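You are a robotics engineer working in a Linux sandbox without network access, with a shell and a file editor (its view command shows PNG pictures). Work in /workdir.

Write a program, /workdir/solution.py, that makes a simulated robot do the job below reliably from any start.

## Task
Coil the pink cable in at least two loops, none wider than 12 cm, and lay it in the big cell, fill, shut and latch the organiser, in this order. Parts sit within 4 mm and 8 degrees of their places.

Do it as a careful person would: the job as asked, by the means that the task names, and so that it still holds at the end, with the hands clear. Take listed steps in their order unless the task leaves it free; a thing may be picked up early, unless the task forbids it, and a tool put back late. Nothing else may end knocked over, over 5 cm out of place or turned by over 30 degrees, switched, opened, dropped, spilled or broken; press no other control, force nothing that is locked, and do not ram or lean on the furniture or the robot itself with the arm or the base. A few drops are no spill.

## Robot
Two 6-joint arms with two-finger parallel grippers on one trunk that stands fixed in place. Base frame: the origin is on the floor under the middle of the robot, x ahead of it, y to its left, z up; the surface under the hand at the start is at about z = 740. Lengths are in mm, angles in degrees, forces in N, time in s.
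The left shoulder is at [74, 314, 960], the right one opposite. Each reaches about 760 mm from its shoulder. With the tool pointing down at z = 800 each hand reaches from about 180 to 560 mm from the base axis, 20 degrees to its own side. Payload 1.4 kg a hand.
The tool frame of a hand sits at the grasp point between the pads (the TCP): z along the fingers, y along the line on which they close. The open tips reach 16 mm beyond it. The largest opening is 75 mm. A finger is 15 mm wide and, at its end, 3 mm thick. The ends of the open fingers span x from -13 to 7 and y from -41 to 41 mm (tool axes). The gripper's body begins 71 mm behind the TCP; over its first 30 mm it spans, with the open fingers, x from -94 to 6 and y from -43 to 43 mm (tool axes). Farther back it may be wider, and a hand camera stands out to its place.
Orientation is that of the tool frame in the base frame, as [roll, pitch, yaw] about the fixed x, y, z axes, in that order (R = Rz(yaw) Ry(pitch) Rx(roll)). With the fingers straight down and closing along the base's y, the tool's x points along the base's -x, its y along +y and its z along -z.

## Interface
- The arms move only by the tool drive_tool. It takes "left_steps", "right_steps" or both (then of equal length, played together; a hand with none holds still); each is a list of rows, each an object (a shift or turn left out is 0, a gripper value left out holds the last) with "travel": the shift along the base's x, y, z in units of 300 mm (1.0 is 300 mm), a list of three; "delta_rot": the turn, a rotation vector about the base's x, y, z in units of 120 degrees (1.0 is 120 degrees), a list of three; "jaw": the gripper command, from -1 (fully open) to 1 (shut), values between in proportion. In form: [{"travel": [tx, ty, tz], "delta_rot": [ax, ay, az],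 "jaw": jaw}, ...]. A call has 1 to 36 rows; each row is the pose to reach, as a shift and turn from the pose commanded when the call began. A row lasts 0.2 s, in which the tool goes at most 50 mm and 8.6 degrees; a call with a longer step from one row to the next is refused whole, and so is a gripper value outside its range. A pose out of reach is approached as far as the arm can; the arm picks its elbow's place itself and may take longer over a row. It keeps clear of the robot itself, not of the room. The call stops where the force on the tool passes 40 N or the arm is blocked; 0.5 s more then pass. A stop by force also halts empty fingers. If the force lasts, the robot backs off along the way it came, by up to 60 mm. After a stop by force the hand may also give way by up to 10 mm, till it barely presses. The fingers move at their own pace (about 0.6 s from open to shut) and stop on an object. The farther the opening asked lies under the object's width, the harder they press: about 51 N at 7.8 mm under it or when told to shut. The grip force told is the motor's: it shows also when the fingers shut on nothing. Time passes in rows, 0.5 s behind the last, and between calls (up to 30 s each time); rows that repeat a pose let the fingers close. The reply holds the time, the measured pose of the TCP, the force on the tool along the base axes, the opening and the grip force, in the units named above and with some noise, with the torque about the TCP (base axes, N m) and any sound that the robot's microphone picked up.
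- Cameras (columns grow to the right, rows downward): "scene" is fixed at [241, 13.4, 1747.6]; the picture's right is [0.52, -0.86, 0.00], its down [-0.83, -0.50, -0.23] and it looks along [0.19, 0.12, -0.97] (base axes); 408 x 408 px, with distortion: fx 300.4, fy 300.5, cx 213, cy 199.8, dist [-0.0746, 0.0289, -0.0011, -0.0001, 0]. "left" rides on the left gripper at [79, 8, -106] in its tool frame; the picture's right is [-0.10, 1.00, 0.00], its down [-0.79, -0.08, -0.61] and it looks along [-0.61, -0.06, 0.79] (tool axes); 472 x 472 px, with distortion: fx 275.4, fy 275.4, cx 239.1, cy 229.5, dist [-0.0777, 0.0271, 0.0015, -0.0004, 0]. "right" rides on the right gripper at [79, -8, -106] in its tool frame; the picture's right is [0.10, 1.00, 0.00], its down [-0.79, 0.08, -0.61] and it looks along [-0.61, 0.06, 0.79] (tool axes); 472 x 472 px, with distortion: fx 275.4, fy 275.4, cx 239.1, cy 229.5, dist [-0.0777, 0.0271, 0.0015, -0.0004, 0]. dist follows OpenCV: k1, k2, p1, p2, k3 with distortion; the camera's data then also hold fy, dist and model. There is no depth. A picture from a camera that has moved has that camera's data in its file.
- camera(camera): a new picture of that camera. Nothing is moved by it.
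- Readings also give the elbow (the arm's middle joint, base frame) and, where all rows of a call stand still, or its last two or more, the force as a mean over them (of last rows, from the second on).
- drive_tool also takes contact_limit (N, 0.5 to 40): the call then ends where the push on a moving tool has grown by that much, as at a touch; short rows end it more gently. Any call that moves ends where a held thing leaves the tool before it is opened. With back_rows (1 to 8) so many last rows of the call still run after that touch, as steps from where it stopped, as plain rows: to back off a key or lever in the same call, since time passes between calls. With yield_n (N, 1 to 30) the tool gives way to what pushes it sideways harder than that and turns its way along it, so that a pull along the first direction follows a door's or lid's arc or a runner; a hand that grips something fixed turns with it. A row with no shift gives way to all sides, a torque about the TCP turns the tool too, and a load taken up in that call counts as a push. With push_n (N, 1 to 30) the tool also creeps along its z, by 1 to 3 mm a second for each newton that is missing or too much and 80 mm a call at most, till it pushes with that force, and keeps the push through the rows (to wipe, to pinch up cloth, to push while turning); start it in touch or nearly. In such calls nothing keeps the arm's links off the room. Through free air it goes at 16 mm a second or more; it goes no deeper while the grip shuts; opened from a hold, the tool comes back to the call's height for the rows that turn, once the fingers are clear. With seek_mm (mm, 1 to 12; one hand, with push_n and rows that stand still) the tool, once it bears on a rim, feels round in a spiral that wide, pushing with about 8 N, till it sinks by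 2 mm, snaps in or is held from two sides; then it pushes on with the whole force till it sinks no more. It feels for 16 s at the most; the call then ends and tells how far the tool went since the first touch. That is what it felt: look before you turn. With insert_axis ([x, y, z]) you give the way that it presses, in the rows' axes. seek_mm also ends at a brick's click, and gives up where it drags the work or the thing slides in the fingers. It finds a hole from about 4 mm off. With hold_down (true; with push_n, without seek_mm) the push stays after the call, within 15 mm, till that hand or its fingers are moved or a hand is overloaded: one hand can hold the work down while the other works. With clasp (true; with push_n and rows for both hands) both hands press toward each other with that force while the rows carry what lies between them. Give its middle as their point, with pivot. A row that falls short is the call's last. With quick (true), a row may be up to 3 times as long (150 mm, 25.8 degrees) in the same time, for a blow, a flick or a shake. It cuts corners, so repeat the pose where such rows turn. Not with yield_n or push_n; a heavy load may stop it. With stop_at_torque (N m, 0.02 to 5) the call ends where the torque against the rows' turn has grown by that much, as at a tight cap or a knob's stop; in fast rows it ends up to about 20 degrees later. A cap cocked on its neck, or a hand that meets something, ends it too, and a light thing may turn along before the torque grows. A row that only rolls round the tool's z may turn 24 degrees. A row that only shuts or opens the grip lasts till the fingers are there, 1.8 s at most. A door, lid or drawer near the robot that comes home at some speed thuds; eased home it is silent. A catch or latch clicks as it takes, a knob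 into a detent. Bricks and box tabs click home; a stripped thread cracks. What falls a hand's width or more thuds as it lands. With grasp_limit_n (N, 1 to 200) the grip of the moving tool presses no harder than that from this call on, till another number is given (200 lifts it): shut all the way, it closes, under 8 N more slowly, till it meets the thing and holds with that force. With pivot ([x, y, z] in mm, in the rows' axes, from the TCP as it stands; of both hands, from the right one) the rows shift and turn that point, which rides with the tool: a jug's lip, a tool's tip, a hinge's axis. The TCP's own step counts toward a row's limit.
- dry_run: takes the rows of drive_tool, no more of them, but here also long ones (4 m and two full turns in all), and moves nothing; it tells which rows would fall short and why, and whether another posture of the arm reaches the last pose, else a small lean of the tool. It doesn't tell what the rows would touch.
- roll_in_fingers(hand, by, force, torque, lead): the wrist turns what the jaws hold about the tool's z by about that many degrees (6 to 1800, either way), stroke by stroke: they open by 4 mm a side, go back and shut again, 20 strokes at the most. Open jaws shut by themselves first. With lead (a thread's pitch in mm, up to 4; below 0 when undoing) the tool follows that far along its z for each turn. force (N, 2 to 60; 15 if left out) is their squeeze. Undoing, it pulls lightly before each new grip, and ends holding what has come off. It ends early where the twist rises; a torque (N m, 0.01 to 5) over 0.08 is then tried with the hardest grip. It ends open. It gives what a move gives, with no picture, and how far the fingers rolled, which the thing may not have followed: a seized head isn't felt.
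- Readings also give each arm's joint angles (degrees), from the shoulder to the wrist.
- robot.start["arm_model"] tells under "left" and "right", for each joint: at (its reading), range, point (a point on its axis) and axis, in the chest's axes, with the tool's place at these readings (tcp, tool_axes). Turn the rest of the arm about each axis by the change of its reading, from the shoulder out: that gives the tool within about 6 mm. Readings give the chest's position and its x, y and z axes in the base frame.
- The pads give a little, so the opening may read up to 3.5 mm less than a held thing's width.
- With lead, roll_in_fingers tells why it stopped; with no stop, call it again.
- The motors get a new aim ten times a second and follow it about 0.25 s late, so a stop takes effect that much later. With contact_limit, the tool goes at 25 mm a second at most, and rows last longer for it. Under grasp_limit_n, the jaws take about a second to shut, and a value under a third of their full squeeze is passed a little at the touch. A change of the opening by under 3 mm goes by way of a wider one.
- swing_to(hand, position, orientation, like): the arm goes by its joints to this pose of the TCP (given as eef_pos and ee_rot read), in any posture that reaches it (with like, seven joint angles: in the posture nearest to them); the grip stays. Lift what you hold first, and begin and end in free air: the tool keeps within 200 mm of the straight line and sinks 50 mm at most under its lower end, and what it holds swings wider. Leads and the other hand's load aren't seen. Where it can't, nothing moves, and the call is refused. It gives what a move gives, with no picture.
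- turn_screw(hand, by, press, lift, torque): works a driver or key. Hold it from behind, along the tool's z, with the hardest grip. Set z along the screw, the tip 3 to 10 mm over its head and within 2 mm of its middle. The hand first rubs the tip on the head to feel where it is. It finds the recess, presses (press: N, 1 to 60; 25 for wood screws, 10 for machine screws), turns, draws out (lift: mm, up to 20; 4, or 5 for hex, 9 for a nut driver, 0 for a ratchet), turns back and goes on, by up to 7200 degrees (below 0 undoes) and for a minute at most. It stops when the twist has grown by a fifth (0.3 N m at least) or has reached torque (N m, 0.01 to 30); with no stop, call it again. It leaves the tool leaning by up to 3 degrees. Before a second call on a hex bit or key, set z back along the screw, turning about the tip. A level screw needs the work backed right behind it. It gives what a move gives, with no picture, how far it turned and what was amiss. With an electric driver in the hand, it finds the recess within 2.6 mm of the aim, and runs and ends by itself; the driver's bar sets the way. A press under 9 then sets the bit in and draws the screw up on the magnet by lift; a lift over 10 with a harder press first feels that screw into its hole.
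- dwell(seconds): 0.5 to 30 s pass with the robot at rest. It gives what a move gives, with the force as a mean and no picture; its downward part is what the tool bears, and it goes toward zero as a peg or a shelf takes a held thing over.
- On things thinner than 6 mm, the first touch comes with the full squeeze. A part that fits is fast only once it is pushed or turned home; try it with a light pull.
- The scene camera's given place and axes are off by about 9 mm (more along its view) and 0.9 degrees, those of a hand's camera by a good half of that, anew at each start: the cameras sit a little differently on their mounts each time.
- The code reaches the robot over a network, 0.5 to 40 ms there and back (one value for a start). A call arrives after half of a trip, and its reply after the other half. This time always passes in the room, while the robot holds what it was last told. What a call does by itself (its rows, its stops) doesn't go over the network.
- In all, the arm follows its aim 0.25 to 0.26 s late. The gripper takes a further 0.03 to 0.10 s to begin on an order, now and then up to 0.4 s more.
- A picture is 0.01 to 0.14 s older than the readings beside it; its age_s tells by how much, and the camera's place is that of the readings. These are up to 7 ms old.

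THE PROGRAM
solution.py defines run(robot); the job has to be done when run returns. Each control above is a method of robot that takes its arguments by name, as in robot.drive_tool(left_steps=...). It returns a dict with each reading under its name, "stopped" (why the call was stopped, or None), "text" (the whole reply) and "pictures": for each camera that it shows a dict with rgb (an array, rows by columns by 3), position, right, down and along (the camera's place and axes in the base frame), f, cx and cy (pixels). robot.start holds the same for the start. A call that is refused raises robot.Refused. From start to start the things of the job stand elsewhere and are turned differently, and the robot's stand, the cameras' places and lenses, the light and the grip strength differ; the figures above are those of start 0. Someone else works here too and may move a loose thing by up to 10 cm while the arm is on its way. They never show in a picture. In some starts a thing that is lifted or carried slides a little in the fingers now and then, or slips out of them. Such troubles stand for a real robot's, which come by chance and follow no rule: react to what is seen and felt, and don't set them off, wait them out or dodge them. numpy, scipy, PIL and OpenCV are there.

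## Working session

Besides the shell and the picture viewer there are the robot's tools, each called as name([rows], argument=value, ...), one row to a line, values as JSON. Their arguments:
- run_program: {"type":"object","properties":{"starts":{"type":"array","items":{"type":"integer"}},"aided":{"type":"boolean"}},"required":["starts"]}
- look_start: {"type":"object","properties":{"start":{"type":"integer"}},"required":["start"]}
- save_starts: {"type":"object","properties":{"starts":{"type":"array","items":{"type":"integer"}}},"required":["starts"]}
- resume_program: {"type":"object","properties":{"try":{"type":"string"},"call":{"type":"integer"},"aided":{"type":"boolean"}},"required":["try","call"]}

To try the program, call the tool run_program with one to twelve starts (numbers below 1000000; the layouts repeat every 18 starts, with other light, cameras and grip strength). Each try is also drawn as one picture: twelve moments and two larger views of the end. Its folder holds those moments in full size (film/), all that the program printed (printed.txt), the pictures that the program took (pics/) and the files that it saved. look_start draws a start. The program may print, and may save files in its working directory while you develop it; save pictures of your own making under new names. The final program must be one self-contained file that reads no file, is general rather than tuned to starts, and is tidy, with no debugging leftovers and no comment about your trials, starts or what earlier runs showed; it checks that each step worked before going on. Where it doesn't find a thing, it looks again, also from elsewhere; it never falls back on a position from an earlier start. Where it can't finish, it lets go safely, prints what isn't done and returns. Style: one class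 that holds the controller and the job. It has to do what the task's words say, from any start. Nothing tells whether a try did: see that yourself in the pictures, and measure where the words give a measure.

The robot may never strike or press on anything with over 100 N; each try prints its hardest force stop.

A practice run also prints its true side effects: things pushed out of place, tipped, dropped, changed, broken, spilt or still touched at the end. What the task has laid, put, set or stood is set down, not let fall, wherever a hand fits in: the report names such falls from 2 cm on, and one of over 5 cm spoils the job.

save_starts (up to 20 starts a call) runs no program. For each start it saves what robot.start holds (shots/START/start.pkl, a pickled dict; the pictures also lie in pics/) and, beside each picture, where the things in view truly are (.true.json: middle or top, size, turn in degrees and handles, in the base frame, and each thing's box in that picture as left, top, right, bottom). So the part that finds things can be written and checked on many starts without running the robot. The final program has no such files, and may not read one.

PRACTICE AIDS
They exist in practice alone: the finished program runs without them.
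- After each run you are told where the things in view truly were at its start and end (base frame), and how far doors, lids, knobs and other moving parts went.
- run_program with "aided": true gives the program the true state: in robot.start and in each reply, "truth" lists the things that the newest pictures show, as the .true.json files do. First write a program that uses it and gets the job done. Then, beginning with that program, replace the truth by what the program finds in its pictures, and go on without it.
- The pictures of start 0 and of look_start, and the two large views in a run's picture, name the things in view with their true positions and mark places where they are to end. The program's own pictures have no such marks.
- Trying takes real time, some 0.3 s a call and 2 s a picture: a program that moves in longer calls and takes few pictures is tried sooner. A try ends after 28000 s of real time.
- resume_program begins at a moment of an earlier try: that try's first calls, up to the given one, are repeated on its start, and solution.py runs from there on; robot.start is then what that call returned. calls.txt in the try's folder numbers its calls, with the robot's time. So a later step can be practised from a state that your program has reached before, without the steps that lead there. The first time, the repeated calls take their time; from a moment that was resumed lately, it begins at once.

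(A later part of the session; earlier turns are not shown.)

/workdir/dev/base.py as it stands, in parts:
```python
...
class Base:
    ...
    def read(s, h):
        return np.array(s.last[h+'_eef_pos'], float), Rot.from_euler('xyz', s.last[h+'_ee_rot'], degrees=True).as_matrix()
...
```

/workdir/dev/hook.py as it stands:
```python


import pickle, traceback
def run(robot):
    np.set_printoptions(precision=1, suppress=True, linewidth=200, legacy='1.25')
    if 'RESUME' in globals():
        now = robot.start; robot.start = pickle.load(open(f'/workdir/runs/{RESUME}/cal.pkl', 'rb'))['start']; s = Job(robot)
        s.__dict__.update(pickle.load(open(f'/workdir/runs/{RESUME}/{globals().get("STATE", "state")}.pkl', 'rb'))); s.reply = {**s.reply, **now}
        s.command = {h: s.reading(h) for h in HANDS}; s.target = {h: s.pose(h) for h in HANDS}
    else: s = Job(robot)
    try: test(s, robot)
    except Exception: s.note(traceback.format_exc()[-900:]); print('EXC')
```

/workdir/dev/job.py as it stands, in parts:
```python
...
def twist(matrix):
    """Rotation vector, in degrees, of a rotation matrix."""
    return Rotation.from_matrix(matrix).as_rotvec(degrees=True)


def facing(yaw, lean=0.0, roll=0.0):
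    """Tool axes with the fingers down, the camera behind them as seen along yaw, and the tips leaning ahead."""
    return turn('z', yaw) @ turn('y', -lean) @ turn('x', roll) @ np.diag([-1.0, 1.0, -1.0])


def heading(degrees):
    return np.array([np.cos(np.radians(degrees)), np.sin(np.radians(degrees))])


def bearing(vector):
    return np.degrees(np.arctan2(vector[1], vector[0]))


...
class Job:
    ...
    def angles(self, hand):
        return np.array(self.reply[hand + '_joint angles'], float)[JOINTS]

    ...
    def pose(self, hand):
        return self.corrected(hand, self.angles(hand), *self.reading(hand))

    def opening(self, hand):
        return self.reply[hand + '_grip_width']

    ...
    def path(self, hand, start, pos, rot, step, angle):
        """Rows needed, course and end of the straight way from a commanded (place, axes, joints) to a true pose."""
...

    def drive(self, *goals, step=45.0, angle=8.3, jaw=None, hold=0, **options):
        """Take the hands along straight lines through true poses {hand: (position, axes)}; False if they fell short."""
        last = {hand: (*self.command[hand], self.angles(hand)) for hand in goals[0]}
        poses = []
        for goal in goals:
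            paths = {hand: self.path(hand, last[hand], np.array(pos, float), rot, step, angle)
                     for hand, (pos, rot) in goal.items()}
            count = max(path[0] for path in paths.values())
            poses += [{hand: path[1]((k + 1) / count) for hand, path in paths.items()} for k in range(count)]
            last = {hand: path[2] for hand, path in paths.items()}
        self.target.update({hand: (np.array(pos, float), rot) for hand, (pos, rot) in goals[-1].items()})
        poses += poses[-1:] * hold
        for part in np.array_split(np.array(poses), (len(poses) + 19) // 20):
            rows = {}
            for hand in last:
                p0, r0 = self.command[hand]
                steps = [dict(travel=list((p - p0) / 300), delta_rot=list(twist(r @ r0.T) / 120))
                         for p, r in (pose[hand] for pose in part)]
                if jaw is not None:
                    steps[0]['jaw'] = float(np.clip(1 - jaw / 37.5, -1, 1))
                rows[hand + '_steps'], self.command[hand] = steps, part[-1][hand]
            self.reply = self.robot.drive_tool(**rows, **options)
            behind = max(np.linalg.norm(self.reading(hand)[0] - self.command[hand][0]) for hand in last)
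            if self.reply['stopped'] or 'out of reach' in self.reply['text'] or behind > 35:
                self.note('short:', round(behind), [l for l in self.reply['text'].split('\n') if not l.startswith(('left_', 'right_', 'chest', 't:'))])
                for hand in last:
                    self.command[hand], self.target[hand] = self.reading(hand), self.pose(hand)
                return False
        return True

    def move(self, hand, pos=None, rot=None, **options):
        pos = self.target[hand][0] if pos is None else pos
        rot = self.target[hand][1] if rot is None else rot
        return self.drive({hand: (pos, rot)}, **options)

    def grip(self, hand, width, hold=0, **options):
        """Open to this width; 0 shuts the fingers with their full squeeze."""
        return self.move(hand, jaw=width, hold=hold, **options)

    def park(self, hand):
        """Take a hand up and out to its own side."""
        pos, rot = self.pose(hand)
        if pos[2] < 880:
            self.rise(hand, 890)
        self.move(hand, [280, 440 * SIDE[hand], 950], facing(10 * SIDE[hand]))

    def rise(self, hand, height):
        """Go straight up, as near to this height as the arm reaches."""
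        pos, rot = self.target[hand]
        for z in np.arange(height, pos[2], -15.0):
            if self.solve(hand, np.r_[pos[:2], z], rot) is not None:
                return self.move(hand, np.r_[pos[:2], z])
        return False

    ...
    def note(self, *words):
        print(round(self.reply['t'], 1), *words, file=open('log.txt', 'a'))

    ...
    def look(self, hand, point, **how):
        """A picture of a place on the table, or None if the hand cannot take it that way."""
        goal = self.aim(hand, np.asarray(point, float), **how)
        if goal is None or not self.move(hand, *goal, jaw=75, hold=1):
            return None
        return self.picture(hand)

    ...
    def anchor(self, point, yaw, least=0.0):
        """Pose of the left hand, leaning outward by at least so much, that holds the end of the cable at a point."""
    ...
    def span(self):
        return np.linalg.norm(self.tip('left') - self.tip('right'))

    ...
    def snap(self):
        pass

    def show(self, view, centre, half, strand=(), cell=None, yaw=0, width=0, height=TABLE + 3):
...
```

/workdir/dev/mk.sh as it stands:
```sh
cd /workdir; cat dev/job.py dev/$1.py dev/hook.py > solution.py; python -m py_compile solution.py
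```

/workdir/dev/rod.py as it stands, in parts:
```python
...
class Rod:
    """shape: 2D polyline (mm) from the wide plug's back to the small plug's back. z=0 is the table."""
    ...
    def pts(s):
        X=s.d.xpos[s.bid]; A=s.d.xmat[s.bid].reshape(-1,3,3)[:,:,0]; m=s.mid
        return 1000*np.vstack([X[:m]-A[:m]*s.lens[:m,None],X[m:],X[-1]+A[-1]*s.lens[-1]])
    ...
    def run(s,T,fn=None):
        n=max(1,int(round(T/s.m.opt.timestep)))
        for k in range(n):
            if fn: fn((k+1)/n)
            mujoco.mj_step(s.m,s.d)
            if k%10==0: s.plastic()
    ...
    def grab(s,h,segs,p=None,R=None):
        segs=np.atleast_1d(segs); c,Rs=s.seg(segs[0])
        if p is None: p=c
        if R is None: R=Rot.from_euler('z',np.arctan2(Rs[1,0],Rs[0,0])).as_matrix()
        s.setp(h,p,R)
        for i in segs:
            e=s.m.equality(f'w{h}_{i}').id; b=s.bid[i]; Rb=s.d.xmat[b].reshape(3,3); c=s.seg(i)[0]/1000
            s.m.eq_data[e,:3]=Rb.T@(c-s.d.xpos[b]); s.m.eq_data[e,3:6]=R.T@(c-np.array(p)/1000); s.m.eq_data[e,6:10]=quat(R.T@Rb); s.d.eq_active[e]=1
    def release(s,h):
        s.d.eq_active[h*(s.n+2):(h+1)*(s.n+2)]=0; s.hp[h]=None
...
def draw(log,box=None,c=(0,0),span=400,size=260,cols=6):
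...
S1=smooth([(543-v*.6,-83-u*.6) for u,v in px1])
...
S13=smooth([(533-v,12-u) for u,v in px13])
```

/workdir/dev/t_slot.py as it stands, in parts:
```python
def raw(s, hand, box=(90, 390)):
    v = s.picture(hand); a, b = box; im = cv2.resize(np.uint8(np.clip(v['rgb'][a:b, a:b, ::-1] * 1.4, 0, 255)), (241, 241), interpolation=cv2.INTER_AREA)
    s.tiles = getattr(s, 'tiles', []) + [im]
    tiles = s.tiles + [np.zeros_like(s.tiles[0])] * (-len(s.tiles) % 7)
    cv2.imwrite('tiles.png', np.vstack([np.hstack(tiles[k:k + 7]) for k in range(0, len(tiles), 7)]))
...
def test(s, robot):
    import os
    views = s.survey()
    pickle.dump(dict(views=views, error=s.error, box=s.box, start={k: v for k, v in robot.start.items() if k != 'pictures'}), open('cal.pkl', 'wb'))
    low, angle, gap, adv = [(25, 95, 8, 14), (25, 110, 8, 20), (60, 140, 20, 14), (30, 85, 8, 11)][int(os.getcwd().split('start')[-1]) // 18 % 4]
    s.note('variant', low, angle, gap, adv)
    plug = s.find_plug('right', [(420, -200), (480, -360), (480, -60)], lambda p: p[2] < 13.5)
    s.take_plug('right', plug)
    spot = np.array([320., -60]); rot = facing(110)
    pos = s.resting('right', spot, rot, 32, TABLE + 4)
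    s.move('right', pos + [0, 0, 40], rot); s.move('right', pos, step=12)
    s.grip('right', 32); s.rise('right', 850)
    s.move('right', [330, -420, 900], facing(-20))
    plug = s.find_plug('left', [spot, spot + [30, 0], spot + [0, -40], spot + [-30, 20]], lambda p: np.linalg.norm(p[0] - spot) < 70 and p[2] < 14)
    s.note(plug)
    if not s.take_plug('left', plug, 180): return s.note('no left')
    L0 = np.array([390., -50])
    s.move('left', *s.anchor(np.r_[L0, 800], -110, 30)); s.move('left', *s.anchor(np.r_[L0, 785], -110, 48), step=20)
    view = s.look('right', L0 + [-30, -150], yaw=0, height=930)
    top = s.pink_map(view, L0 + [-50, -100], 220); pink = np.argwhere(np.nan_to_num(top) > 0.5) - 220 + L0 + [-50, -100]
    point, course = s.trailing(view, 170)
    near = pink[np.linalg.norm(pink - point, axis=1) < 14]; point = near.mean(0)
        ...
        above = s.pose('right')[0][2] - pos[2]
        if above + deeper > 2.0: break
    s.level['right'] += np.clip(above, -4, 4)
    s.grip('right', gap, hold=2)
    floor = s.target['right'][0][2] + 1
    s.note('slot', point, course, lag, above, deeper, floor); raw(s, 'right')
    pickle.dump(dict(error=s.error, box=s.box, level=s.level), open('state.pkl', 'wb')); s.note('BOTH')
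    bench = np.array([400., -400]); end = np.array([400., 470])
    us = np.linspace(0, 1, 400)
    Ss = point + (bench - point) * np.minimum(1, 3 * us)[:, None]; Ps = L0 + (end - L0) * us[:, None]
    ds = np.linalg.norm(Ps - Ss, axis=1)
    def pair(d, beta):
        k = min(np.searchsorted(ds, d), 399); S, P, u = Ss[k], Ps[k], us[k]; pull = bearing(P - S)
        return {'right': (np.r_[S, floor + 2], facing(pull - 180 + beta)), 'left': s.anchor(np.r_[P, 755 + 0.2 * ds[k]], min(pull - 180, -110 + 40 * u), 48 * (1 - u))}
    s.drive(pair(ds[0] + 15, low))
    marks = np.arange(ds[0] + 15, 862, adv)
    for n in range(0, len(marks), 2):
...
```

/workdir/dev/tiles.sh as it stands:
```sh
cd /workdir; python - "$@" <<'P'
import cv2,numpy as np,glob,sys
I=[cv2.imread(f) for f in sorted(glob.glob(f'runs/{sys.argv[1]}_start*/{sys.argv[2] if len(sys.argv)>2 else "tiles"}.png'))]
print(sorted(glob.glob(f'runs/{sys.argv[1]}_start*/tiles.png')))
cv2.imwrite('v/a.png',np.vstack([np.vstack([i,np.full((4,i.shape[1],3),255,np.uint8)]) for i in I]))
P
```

View /workdir/v/a.png

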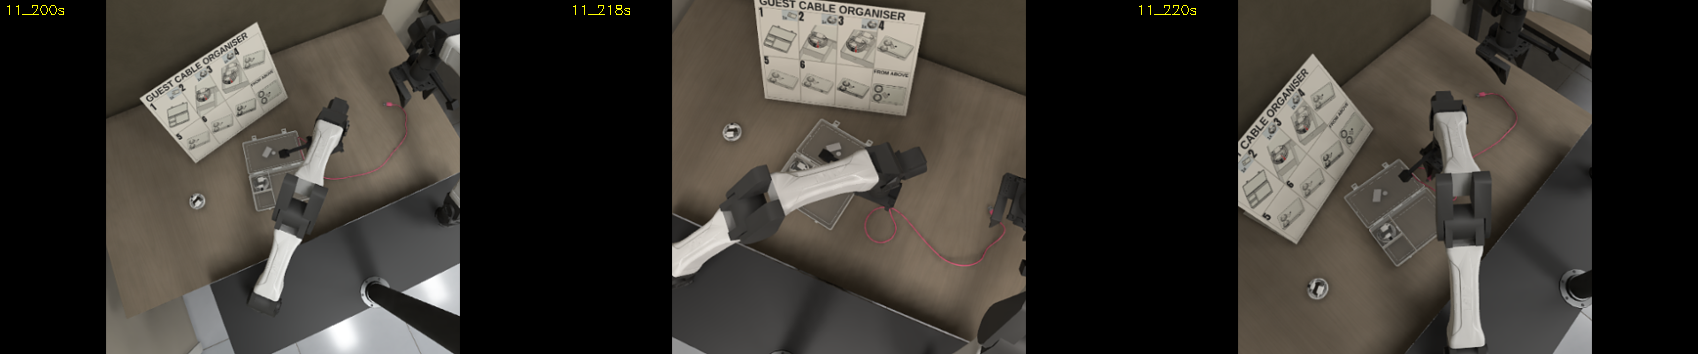

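```bash
cd /workdir
python - <<'P'
t=open('dev/job.py').read()
a=t.index("    def drive(self"); b=t.index("            self.reply = self.robot.drive_tool")
t=t[:a]+'''    def drive(self, *goals, step=45.0, angle=8.3, jaw=None, hold=0, **options):
        """Take the hands in straight lines through true poses {hand: (position, axes[, opening])}; False if short."""
        last = {hand: (*self.command[hand], self.angles(hand)) for hand in goals[0]}
        poses = []
        for goal in goals:
            paths = {hand: self.path(hand, last[hand], np.array(aim[0], float), aim[1], step, angle)
                     for hand, aim in goal.items()}
            count = max(path[0] for path in paths.values())
            poses += [{hand: (*path[1]((k + 1) / count), (*goal[hand], jaw)[2]) for hand, path in paths.items()}
                      for k in range(count)]
            last = {hand: path[2] for hand, path in paths.items()}
        self.target.update({hand: (np.array(aim[0], float), aim[1]) for hand, aim in goals[-1].items()})
        poses += poses[-1:] * hold
        for part in np.array_split(np.array(poses), (len(poses) + 21) // 22):
            rows = {}
            for hand in last:
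                p0, r0 = self.command[hand]
                rows[hand + '_steps'] = [
                    dict(travel=list((p - p0) / 300), delta_rot=list(twist(r @ r0.T) / 120),
                         **({} if width is None else {'jaw': float(np.clip(1 - width / 37.5, -1, 1))}))
                    for p, r, width in (pose[hand] for pose in part)]
                self.command[hand] = part[-1][hand][:2]
'''+t[b:]
t=t.replace("or behind > 35:","or behind > 45:")
open('dev/job.py','w').write(t)
t=open('dev/t_slot.py').read()
t=t.replace("[(25, 95, 8, 14), (25, 110, 8, 20), (60, 140, 20, 14), (30, 85, 8, 11)]","[(15, 85, 9, 15), (15, 100, 9, 19), (10, 70, 9, 12), (25, 110, 9, 15)]")
t=t.replace("spot = np.array([320., -60]); rot = facing(110)","spot = np.array([320., -70]); rot = facing(100)")
t=t.replace("    s.grip('right', 32); s.rise('right', 850)","    s.grip('right', 22, hold=2); s.rise('right', 850)")
t=t.replace("np.linalg.norm(p[0] - spot) < 70 and","np.linalg.norm(p[0] - spot) < 90 and")
a=t.index("    us = np.linspace")
t=t[:a]+'''    end = np.array([400., 500]); us = np.linspace(0, 1, 900)
    Ss = point + (bench - point) * np.minimum(1, 3 * us)[:, None]; Ps = L0 + (end - L0) * us[:, None]
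    Ps = np.c_[Ps, 745 + 0.24 * np.linalg.norm(Ps - Ss, axis=1)]
    ds = np.linalg.norm(Ps - np.c_[Ss, 742 + 0 * us], axis=1)
    def pair(d, beta, jaw, extra=0):
        k = min(np.searchsorted(ds, d), 899); S, P, u = Ss[k], Ps[k], us[k]; pull = bearing(P[:2] - S)
        line = (P - np.r_[S, 742]) / ds[k]
        return {'right': (np.r_[S, floor + 3], facing(pull - 180 + beta), jaw), 'left': s.anchor(P + extra * line, min(pull - 180, -110 + 40 * u), 48 * (1 - u))}
    d, extra, n = ds[0] + 15, 22, 0
    s.drive(pair(d, low, gap), pair(d, low, 0), pair(d, angle, 0, extra))
    while s.span() < 800 and d < 850:
        goals = []
        for _ in range(2):
            goals += [pair(d, low, 0), pair(d, low, gap), pair(d + adv, low, gap), pair(d + adv, low, gap), pair(d + adv, low + 10, 0), pair(d + adv, angle, 0, extra), pair(d + adv, angle, 0, extra)]
            d += adv
        ok = s.drive(*goals, quick=True, angle=24.5)
        lag = d + extra - s.span()
        extra = np.clip(extra + 0.6 * (18 - lag), 10, 70)
        if n % 3 == 0 or not ok: s.note('draw', round(d), round(s.span()), round(lag), round(extra), s.reply['left_ft_force'], s.opening('right'))
        if n % 8 == 4: raw(s, 'right')
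        n += 1
        if not ok: return
    s.drive(pair(d, low + 20, 0)); s.note('DRAWN', s.span())
    pickle.dump(dict(error=s.error, box=s.box, level=s.level), open('state.pkl', 'wb'))
    s.move('right', s.target['right'][0] + [0, 0, 8])
    C = bench + [30, 10]; R = 45
    s.drive(*[{'right': (np.r_[C + R * heading(y - 90), floor + 14], facing(y)), 'left': s.anchor([400, 380 - 1.2 * (y + 60), 880], -90, 0)} for y in range(-60, 91, 30)], step=20)
    s.move('right', s.target['right'][0] - [0, 0, 7], step=10); s.grip('right', 30); s.rise('right', 850)
    for y, yaw in ((100, -100), (-40, -130), (-150, -160)):
        s.move('left', *s.anchor((380, y, 800), yaw, 0), step=20)
        if y < -100: s.move('left', *s.anchor((380, y, 755), yaw, 0), step=20); s.grip('left', 40); s.park('left')
        v = s.look('right', (370, -330 if y > -100 else -260), yaw=0, height=980)
        if v: s.show(v, np.array([400, -280]), 220)
'''
open('dev/t_pb.py','w').write(t)
P
cat > dev/sim_low.py <<'E'
import sys; sys.path.insert(0,'/workdir/dev')
from rod import *
R0=float(sys.argv[1]); mode=sys.argv[2]
r=Rod(np.c_[np.zeros(50),np.linspace(-450,435,50)],Lgb=98,gj=1,mu=0.65,ky=1/50,mw=0.15)
ids=[i for i in range(r.n+2) if i!=r.mid]
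k=np.array([-(r.l*1000/R0)*(1 if i>r.mid else -1)*(0 if 36<i<41 else 1) for i in ids])
r.grab(0,[r.n+1]); r.grab(1,[0])
r.move(0.5,(0,r.hp[0][0]+[0,-10,100],[0,0,0])); r.m.qpos_spring[r.qz]=k; r.run(0.5); r.snap('drawn')
if mode=='free':
    r.release(1); r.run(1); r.snap('rel')
    for p in ([0,200,100],[0,0,100],[0,-150,300],[0,-250,500],[0,-250,680]): r.move(1.5,(0,p,[0,0,0])); r.snap(p)
    r.run(2); r.snap('hang')
    for z in (550,420,300,180,80,10): r.move(1.5,(0,[0,-250,z],[0,0,-38])); r.snap(z)
    r.release(0); r.run(1.5); r.snap('end')
if mode=='push':
    r.release(1); r.run(1); r.snap('rel')
    for y in (350,250,150,50,-50,-150,-250): r.move(1.5,(0,[0,y,40],[0,0,-25])); r.snap(y)
    r.release(0); r.run(1.5); r.snap('end')
cv2.imwrite(f'/workdir/v/low_{mode}.png',draw(r.log,c=(0,-150),span=900,size=230,cols=8))
E
(python dev/sim_low.py 52 free; python dev/sim_low.py 52 push) > v/sim.txt 2>&1 &
sh dev/mk.sh t_pb; rm v/a.png
```

```text
(no output)
```

run_program(starts=[13,31,49,67], aided=true)

```text
start 13: the program ran to its end; ended at 231 s after 107 calls; force stops 0; side effects: none; picture: runs/036_start13/film.png
truly, at the start (base frame, mm): pink cable middle [277.0, -136.0, 742.0]; big cell top [363.0, 90.0, 742.0], turned -100.0 degrees; guest cable organiser middle [366.0, 123.0, 753.0], turned -100.0 degrees; strapped white cable middle [410.0, 183.0, 752.0], turned -100.0 degrees; strapped white cable middle [439.0, 411.0, 750.0], turned 117.0 degrees; small pink plug middle [364.0, -117.0, 743.0], turned -127.0 degrees; wide pink plug middle [401.0, -70.0, 744.0], turned -127.0 degrees; organiser lid middle [497.0, 101.0, 751.0], turned to 188.4 degrees (shut 0.0, open 200.0)
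truly, at the end (base frame, mm): pink cable middle [395.0, -244.0, 747.0]; big cell top [363.0, 90.0, 742.0], turned -100.0 degrees; guest cable organiser middle [366.0, 123.0, 753.0], turned -100.0 degrees; strapped white cable middle [410.0, 183.0, 752.0], turned -100.0 degrees; strapped white cable middle [439.0, 411.0, 750.0], turned 117.0 degrees; wide pink plug middle [496.0, -308.0, 744.0], turned 2.0 degrees; small pink plug middle [509.0, -163.0, 746.0], turned -87.0 degrees; organiser lid middle [497.0, 101.0, 751.0], turned to 188.4 degrees (shut 0.0, open 200.0)
truly, parts that move: organiser lid turns from 0 (shut) to 200 (open) degrees: 188.4 at the start, 188.4 to 188.4 on the way, 188.4 at the end; left organiser latch turns from 0 (shut) to 110 (open) degrees: 88 at the start, 88 to 88 on the way, 88 at the end; right organiser latch turns from 0 (shut) to 110 (open) degrees: 88 at the start, 88 to 88 on the way, 88 at the end

start 31: the program ran to its end; ended at 112 s after 70 calls; force stops 0; side effects: guest lead c is still touched; picture: runs/036_start31/film.png
truly, at the start (base frame, mm): pink cable middle [277.0, -136.0, 742.0]; big cell top [363.0, 90.0, 742.0], turned -100.0 degrees; guest cable organiser middle [366.0, 123.0, 753.0], turned -100.0 degrees; strapped white cable middle [410.0, 183.0, 752.0], turned -100.0 degrees; strapped white cable middle [439.0, 411.0, 750.0], turned 117.0 degrees; small pink plug middle [364.0, -117.0, 743.0], turned -127.0 degrees; wide pink plug middle [401.0, -70.0, 744.0], turned -127.0 degrees; organiser lid middle [497.0, 101.0, 751.0], turned to 188.4 degrees (shut 0.0, open 200.0); leaflet middle [719.0, 193.0, 873.0], turned -75.0 degrees
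truly, at the end (base frame, mm): pink cable middle [328.0, -122.0, 752.0]; big cell top [363.0, 90.0, 742.0], turned -100.0 degrees; guest cable organiser middle [366.0, 123.0, 753.0], turned -100.0 degrees; strapped white cable middle [410.0, 183.0, 752.0], turned -100.0 degrees; strapped white cable middle [439.0, 411.0, 750.0], turned 117.0 degrees; small pink plug middle [400.0, 14.0, 808.0], turned -9.0 degrees; wide pink plug middle [401.0, -70.0, 744.0], turned -127.0 degrees; organiser lid middle [497.0, 101.0, 751.0], turned to 188.4 degrees (shut 0.0, open 200.0); right organiser latch middle [560.0, 33.0, 743.0], turned to 88.0 degrees (shut 0.0, open 110.0); leaflet middle [719.0, 193.0, 873.0], turned -75.0 degrees
truly, parts that move: organiser lid turns from 0 (shut) to 200 (open) degrees: 188.4 at the start, 188.4 to 188.4 on the way, 188.4 at the end; right organiser latch turns from 0 (shut) to 110 (open) degrees: 88 at the start, 88 to 88 on the way, 88 at the end; left organiser latch turns from 0 (shut) to 110 (open) degrees: 88 at the start, 88 to 88 on the way, 88 at the end

start 49: the program ran to its end; ended at 248 s after 109 calls; force stops 0; side effects: none; picture: runs/036_start49/film.png
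truly, at the start (base frame, mm): pink cable middle [277.0, -136.0, 742.0]; big cell top [363.0, 90.0, 742.0], turned -100.0 degrees; guest cable organiser middle [366.0, 123.0, 753.0], turned -100.0 degrees; strapped white cable middle [410.0, 183.0, 752.0], turned -100.0 degrees; strapped white cable middle [439.0, 411.0, 750.0], turned 117.0 degrees; small pink plug middle [364.0, -117.0, 743.0], turned -127.0 degrees; wide pink plug middle [401.0, -70.0, 744.0], turned -127.0 degrees; organiser lid middle [497.0, 101.0, 751.0], turned to 188.4 degrees (shut 0.0, open 200.0)
truly, at the end (base frame, mm): pink cable middle [346.0, -291.0, 744.0]; big cell top [363.0, 90.0, 742.0], turned -100.0 degrees; guest cable organiser middle [366.0, 123.0, 753.0], turned -100.0 degrees; strapped white cable middle [410.0, 183.0, 752.0], turned -100.0 degrees; strapped white cable middle [439.0, 411.0, 750.0], turned 117.0 degrees; wide pink plug middle [496.0, -285.0, 744.0], turned 7.0 degrees; small pink plug middle [460.0, -156.0, 745.0], turned -83.0 degrees; organiser lid middle [497.0, 101.0, 751.0], turned to 188.4 degrees (shut 0.0, open 200.0)
truly, parts that move: organiser lid turns from 0 (shut) to 200 (open) degrees: 188.4 at the start, 188.4 to 188.4 on the way, 188.4 at the end; left organiser latch turns from 0 (shut) to 110 (open) degrees: 88 at the start, 88 to 88 on the way, 88 at the end; right organiser latch turns from 0 (shut) to 110 (open) degrees: 88 at the start, 88 to 88 on the way, 88 at the end

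start 67: the program ran to its end; ended at 262 s after 127 calls; force stops 0; side effects: none; picture: runs/036_start67/film.png
truly, at the start (base frame, mm): pink cable middle [277.0, -136.0, 742.0]; big cell top [362.0, 90.0, 742.0], turned -100.0 degrees; guest cable organiser middle [366.0, 123.0, 753.0], turned -100.0 degrees; strapped white cable middle [410.0, 183.0, 752.0], turned -100.0 degrees; strapped white cable middle [439.0, 412.0, 750.0], turned 117.0 degrees; small pink plug middle [364.0, -117.0, 743.0], turned -127.0 degrees; wide pink plug middle [401.0, -70.0, 744.0], turned -127.0 degrees; organiser lid middle [497.0, 101.0, 751.0], turned to 188.4 degrees (shut 0.0, open 200.0)
truly, at the end (base frame, mm): pink cable middle [367.0, -259.0, 743.0]; big cell top [362.0, 90.0, 742.0], turned -100.0 degrees; guest cable organiser middle [366.0, 123.0, 753.0], turned -100.0 degrees; strapped white cable middle [410.0, 183.0, 752.0], turned -100.0 degrees; strapped white cable middle [439.0, 412.0, 750.0], turned 117.0 degrees; small pink plug middle [501.0, -240.0, 746.0], turned -123.0 degrees; wide pink plug middle [490.0, -310.0, 744.0], turned 8.0 degrees; organiser lid middle [497.0, 101.0, 751.0], turned to 188.4 degrees (shut 0.0, open 200.0)
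truly, parts that move: organiser lid turns from 0 (shut) to 200 (open) degrees: 188.4 at the start, 188.4 to 188.4 on the way, 188.4 at the end; right organiser latch turns from 0 (shut) to 110 (open) degrees: 88 at the start, 88 to 88 on the way, 88 at the end; left organiser latch turns from 0 (shut) to 110 (open) degrees: 88 at the start, 88 to 88 on the way, 88 at the end
```

```bash
cd /workdir && sh dev/tiles.sh 036; for f in runs/036*/log.txt; do echo $f; tail -n +12 $f | cut -c1-160 | grep -v '^ '; done; cat v/sim.txt
```

```text
['runs/036_start13/tiles.png', 'runs/036_start31/tiles.png', 'runs/036_start49/tiles.png', 'runs/036_start67/tiles.png']
runs/036_start13/log.txt
85.8 BOTH
99.4 draw 222 222 21 20 [1.2, -3.7, -1.7] 1.5
116.0 draw 312 321 11 24 [1.6, -3.5, -1.3] 1.5
131.6 draw 402 401 23 19 [0.5, -4.0, -1.0] 2.3
147.6 draw 492 494 8 16 [1.5, -2.1, -0.7] 2.3
163.3 draw 582 604 7 36 [0.7, -2.2, -0.9] 1.5
178.9 draw 672 685 18 32 [-0.9, -2.5, -0.7] 1.1
195.5 draw 762 788 10 41 [-0.4, -1.9, -1.0] 1.5
202.8 DRAWN 787.8526312092459
runs/036_start31/log.txt
85.8 BOTH
101.7 draw 233 222 33 13 [0.6, -5.9, -2.9] 1.9
112.1 short: 17 ["left joints allow a turn about the tool's z of: [60.0, -180.0]", "right joints allow a turn about the tool's z of: [130.0, -110.0]", 'stopped 
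112.1 draw 309 290 29 10 [-1.1, 0.5, 0.2] 0.0
runs/036_start49/log.txt
82.7 BOTH
95.9 draw 219 228 13 25 [0.2, -2.5, -1.5] 1.2
111.9 draw 291 303 13 28 [1.3, -2.8, -1.0] 1.7
127.7 draw 363 372 19 28 [1.1, -2.1, -0.9] 0.6
144.8 draw 435 439 23 24 [0.5, -5.1, -2.0] 2.3
160.9 draw 507 519 9 26 [1.1, -2.0, -1.0] 2.3
176.5 draw 579 607 9 42 [1.3, -2.0, -0.2] 0.9
192.4 draw 651 669 21 37 [1.0, -3.0, 0.1] 0.9
207.8 draw 723 755 19 51 [-0.1, -2.0, -2.2] 1.2
220.0 DRAWN 768.4406497427573
runs/036_start67/log.txt
82.1 BOTH
92.5 draw 223 223 22 19 [1.5, -3.4, -0.3] 1.3
112.9 draw 313 311 20 17 [0.5, -3.2, -1.4] 1.8
133.0 draw 403 398 23 15 [0.9, -4.2, -1.6] 1.3
153.1 draw 493 470 33 10 [0.7, -4.6, -0.7] 2.2
173.1 draw 583 590 3 19 [0.4, -1.5, -0.4] 1.5
197.4 draw 673 669 18 14 [1.0, -2.5, -1.7] 1.3
217.5 draw 763 771 14 24 [-1.4, -2.8, -0.8] 1.8
233.1 DRAWN 813.8652454639608
```

View /workdir/v/a.png

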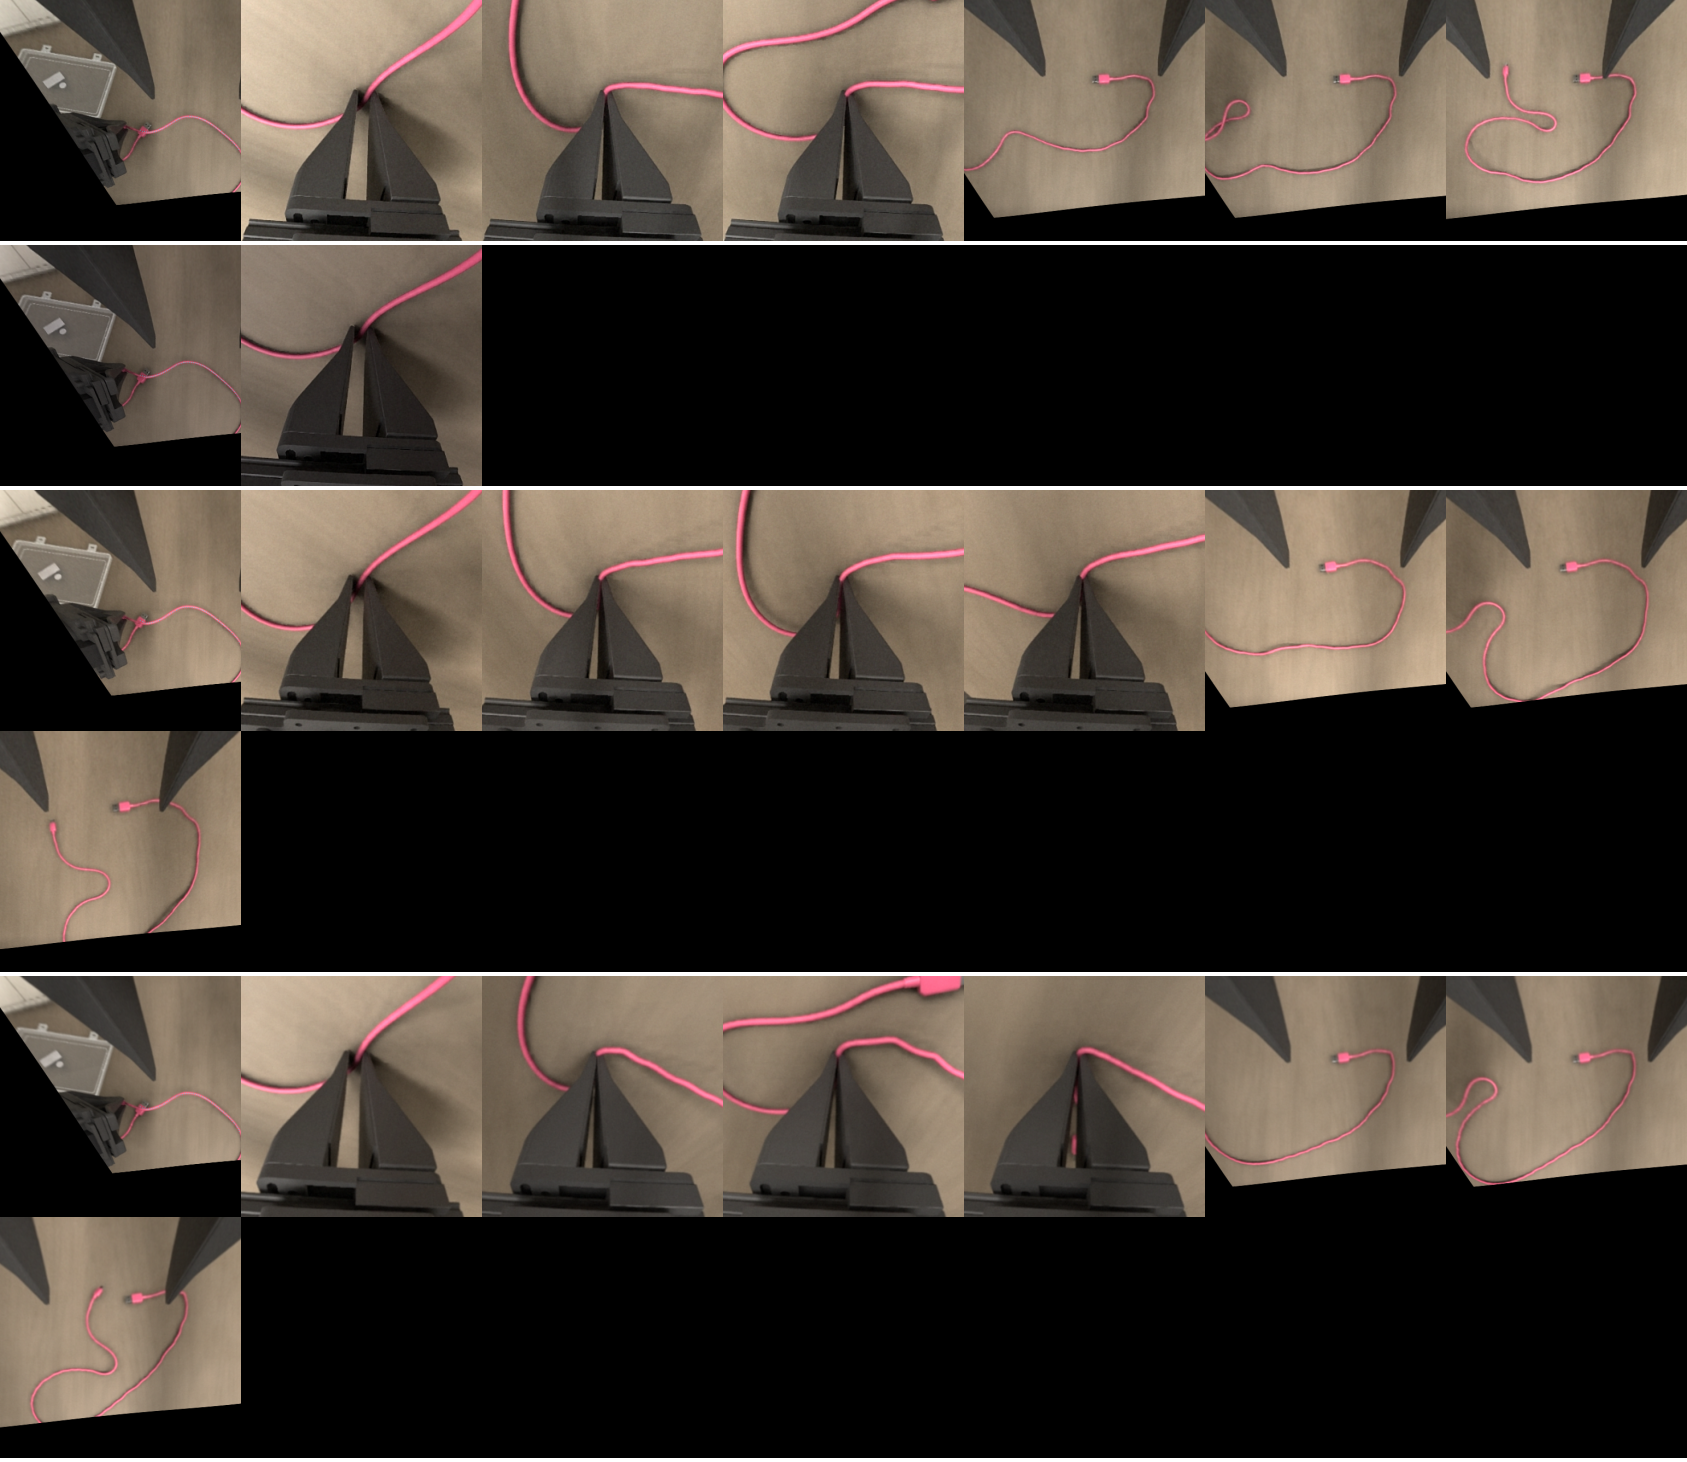

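```bash
cd /workdir
python -c "
import cv2,numpy as np
a=cv2.imread('v/low_free.png');b=cv2.imread('v/low_push.png');cv2.imwrite('v/a.png',np.vstack([a,b]))"
```

```text
(no output)
```

View /workdir/v/a.png

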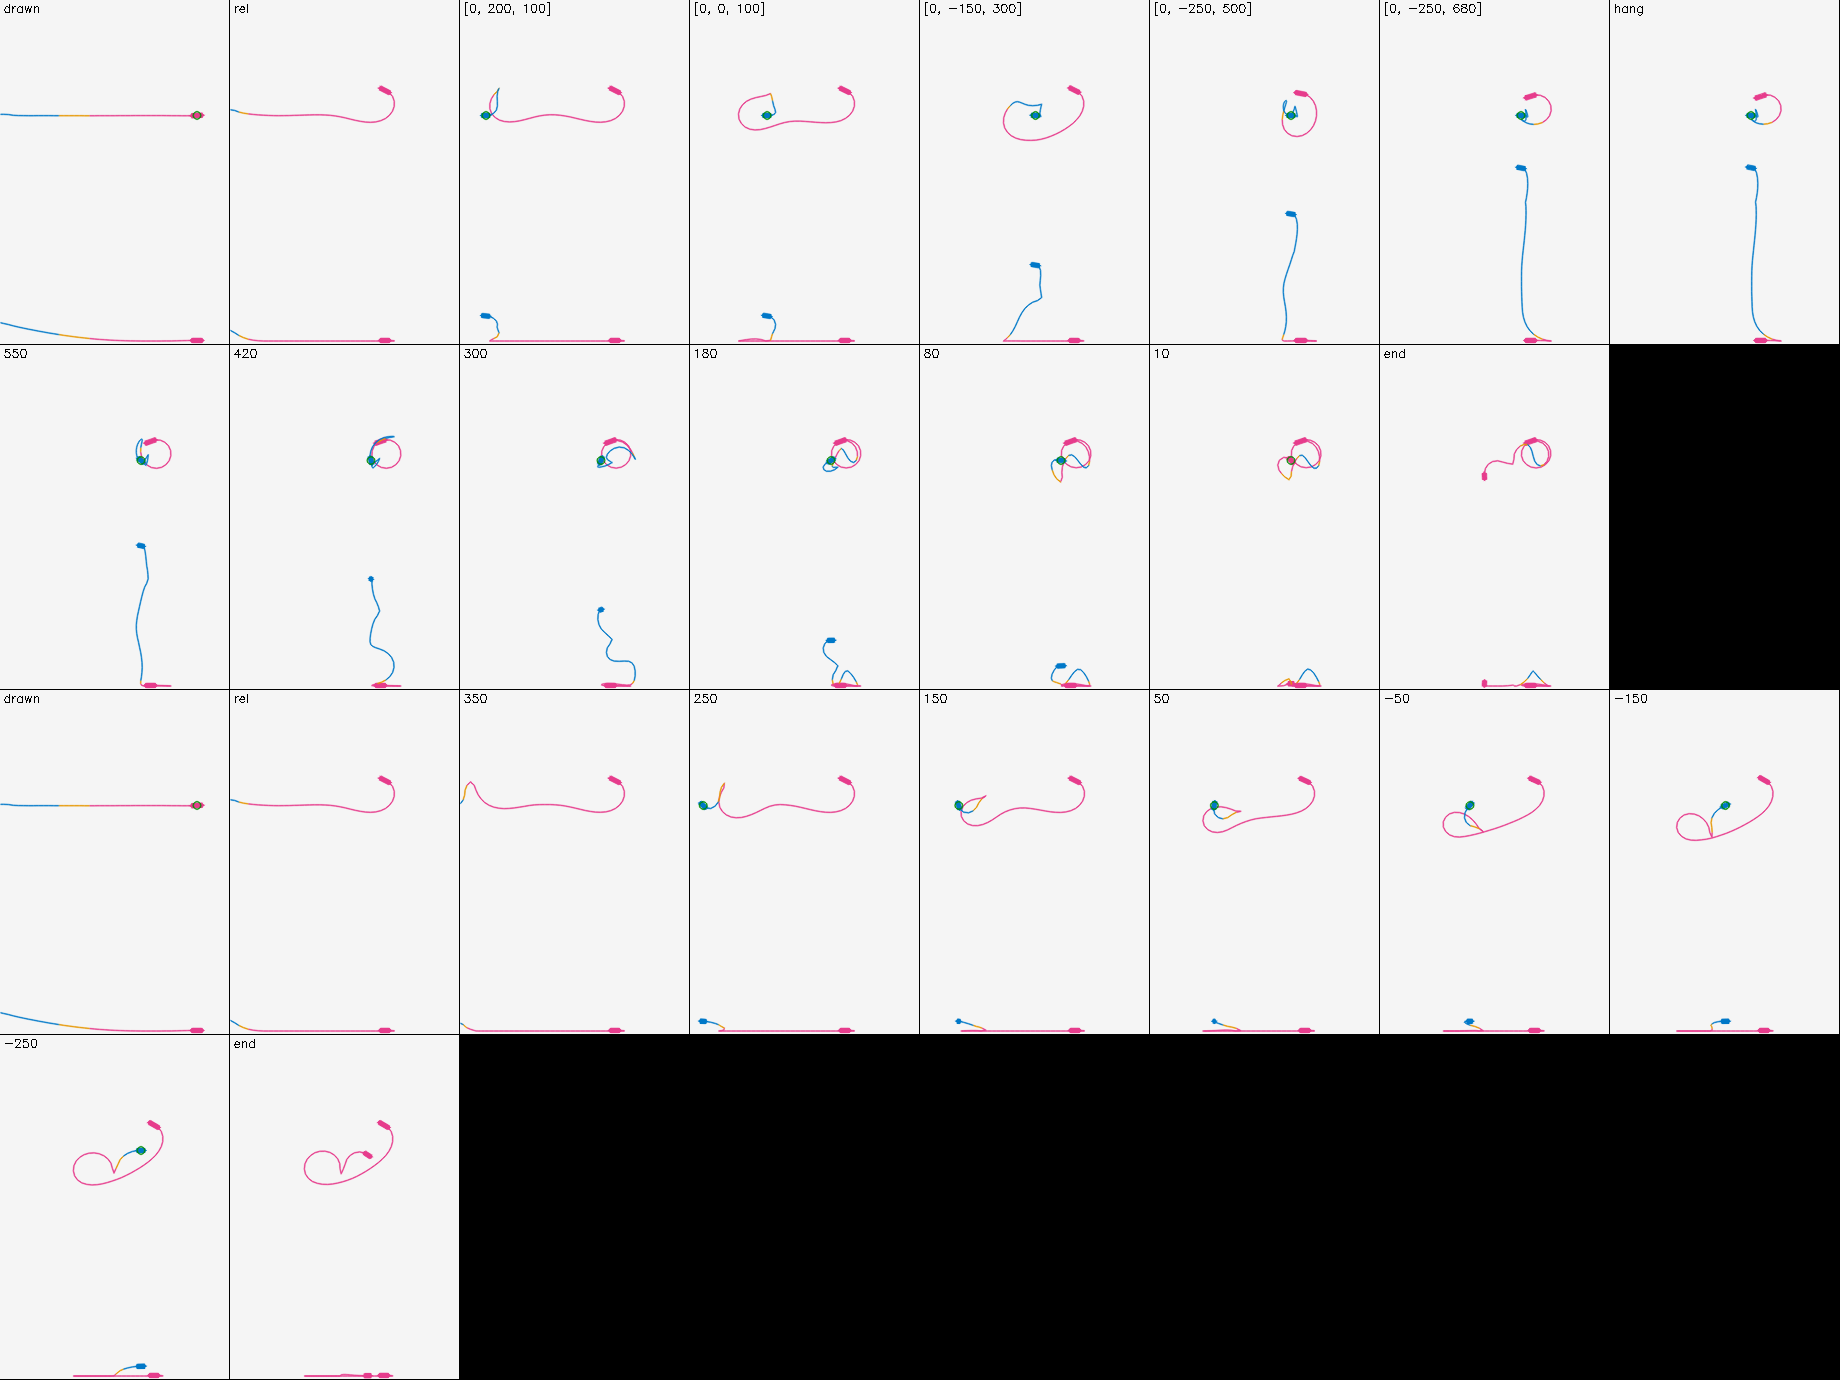

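```bash
cd /workdir
cat > dev/sim_lay.py <<'E'
import sys; sys.path.insert(0,'/workdir/dev')
from rod import *
from multiprocessing import Pool
hd=lambda a:np.array([np.cos(np.radians(a)),np.sin(np.radians(a))])
def metrics(P):
    c=P[:,:2].mean(0); a=np.unwrap(np.arctan2(*(P[:,:2]-c).T[::-1])); D=np.linalg.norm(P[:,None,:2]-P[None,:,:2],axis=2)
    out=((abs(P[:,0])>63)|(abs(P[:,1])>67)).sum()
    return f'w{(a[-1]-a[0])/2/np.pi:.2f} D{D[1:-1,1:-1].max():.0f} z{P[:,2].max():.0f} out{out}'
def make(R0=None,shape=S1,box=(0,0,0),**kw):
    sh=shape-shape[0]+[60,-260]
    r=Rod(sh,**{**dict(Lgb=98,gj=1,mu=0.65,ky=1/50,mw=0.15,box=box),**kw})
    return r
def curl(r,R0):
    ids=[i for i in range(r.n+2) if i!=r.mid]
    r.m.qpos_spring[r.qz]=[(r.l*1000/R0)*(1 if i>r.mid else -1) for i in ids]; r.m.qpos_spring[r.qy]=0
def yaw_of(r,h): R=r.hp[h][1]; return np.degrees(np.arctan2(R[1,0],R[0,0]))
def trial(a):
    R0,rho,lead,c,Rl=a
    r=make(shape=S13); n=r.n
    r.grab(0,[n+1]); r.grab(1,[0])
    y0,y1=yaw_of(r,0),yaw_of(r,1)%360; y0=y0%360; y0+=360*(y0<200)
    # wide plug: tangent 180 at the left of the cell (phi=90); the small plug hangs above
    phi0=90
    r.move(1.5,(0,r.hp[0][0]+[0,0,400],[0,0,0]),(1,r.hp[1][0]+[0,0,70],[0,0,0]))
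    r.move(2,(0,[-40,0,790],[0,0,270-y0]),(1,[15,45,70],[0,0,180-y1])); yt=270
    if R0: curl(r,R0)
    r.move(1,(1,[15,45,8],[0,0,0]),(0,[-40,0,770],[0,0,0])); r.snap('start')
    k=0
    for s in np.arange(110,900,30.):
        phi=phi0+np.degrees(s/Rl); rem=900-s; f=min(1,rem/200)
        p=np.r_[(rho*f+45*(1-f))*hd(phi+lead*f),max(rem-c*f,0)*(0.6+0.4*f)+14]
        yw=phi+90
        r.move(0.45,(0,p,[0,0,yw-yt])); yt=yw; k+=1
        if k==3: r.release(1)
        if k%4==0: r.snap(int(s))
    r.release(0); r.run(1.5); r.snap(metrics(r.pts())); r.log[0]=(str(a),)+r.log[0][1:]
    return r.log
if __name__=='__main__':
    A=eval(sys.argv[1])
    with Pool(2) as p: L=p.map(trial,A)
    for a,l in zip(A,L): print(a,l[-1][0])
    cv2.imwrite('/workdir/v/a.png',np.vstack([draw(l,box=np.array([0,0,0.]),span=330,size=170,cols=len(l)) for l in L]))
E
time python dev/sim_lay.py "[(0,0,0,60,58),(0,60,90,60,58),(0,100,120,70,58),(70,0,0,60,56),(70,60,90,60,56),(55,40,90,60,52)]"
```

```text
(0, 0, 0, 60, 58) w2.46 D172 z35 out16
(0, 60, 90, 60, 58) w1.34 D195 z34 out15
(0, 100, 120, 70, 58) w0.37 D193 z31 out21
(70, 0, 0, 60, 56) w2.60 D172 z30 out12
(70, 60, 90, 60, 56) w2.64 D137 z35 out5
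(55, 40, 90, 60, 52) w2.85 D123 z16 out0
real	0m45.836s
user	1m16.350s
sys	0m0.224s
```

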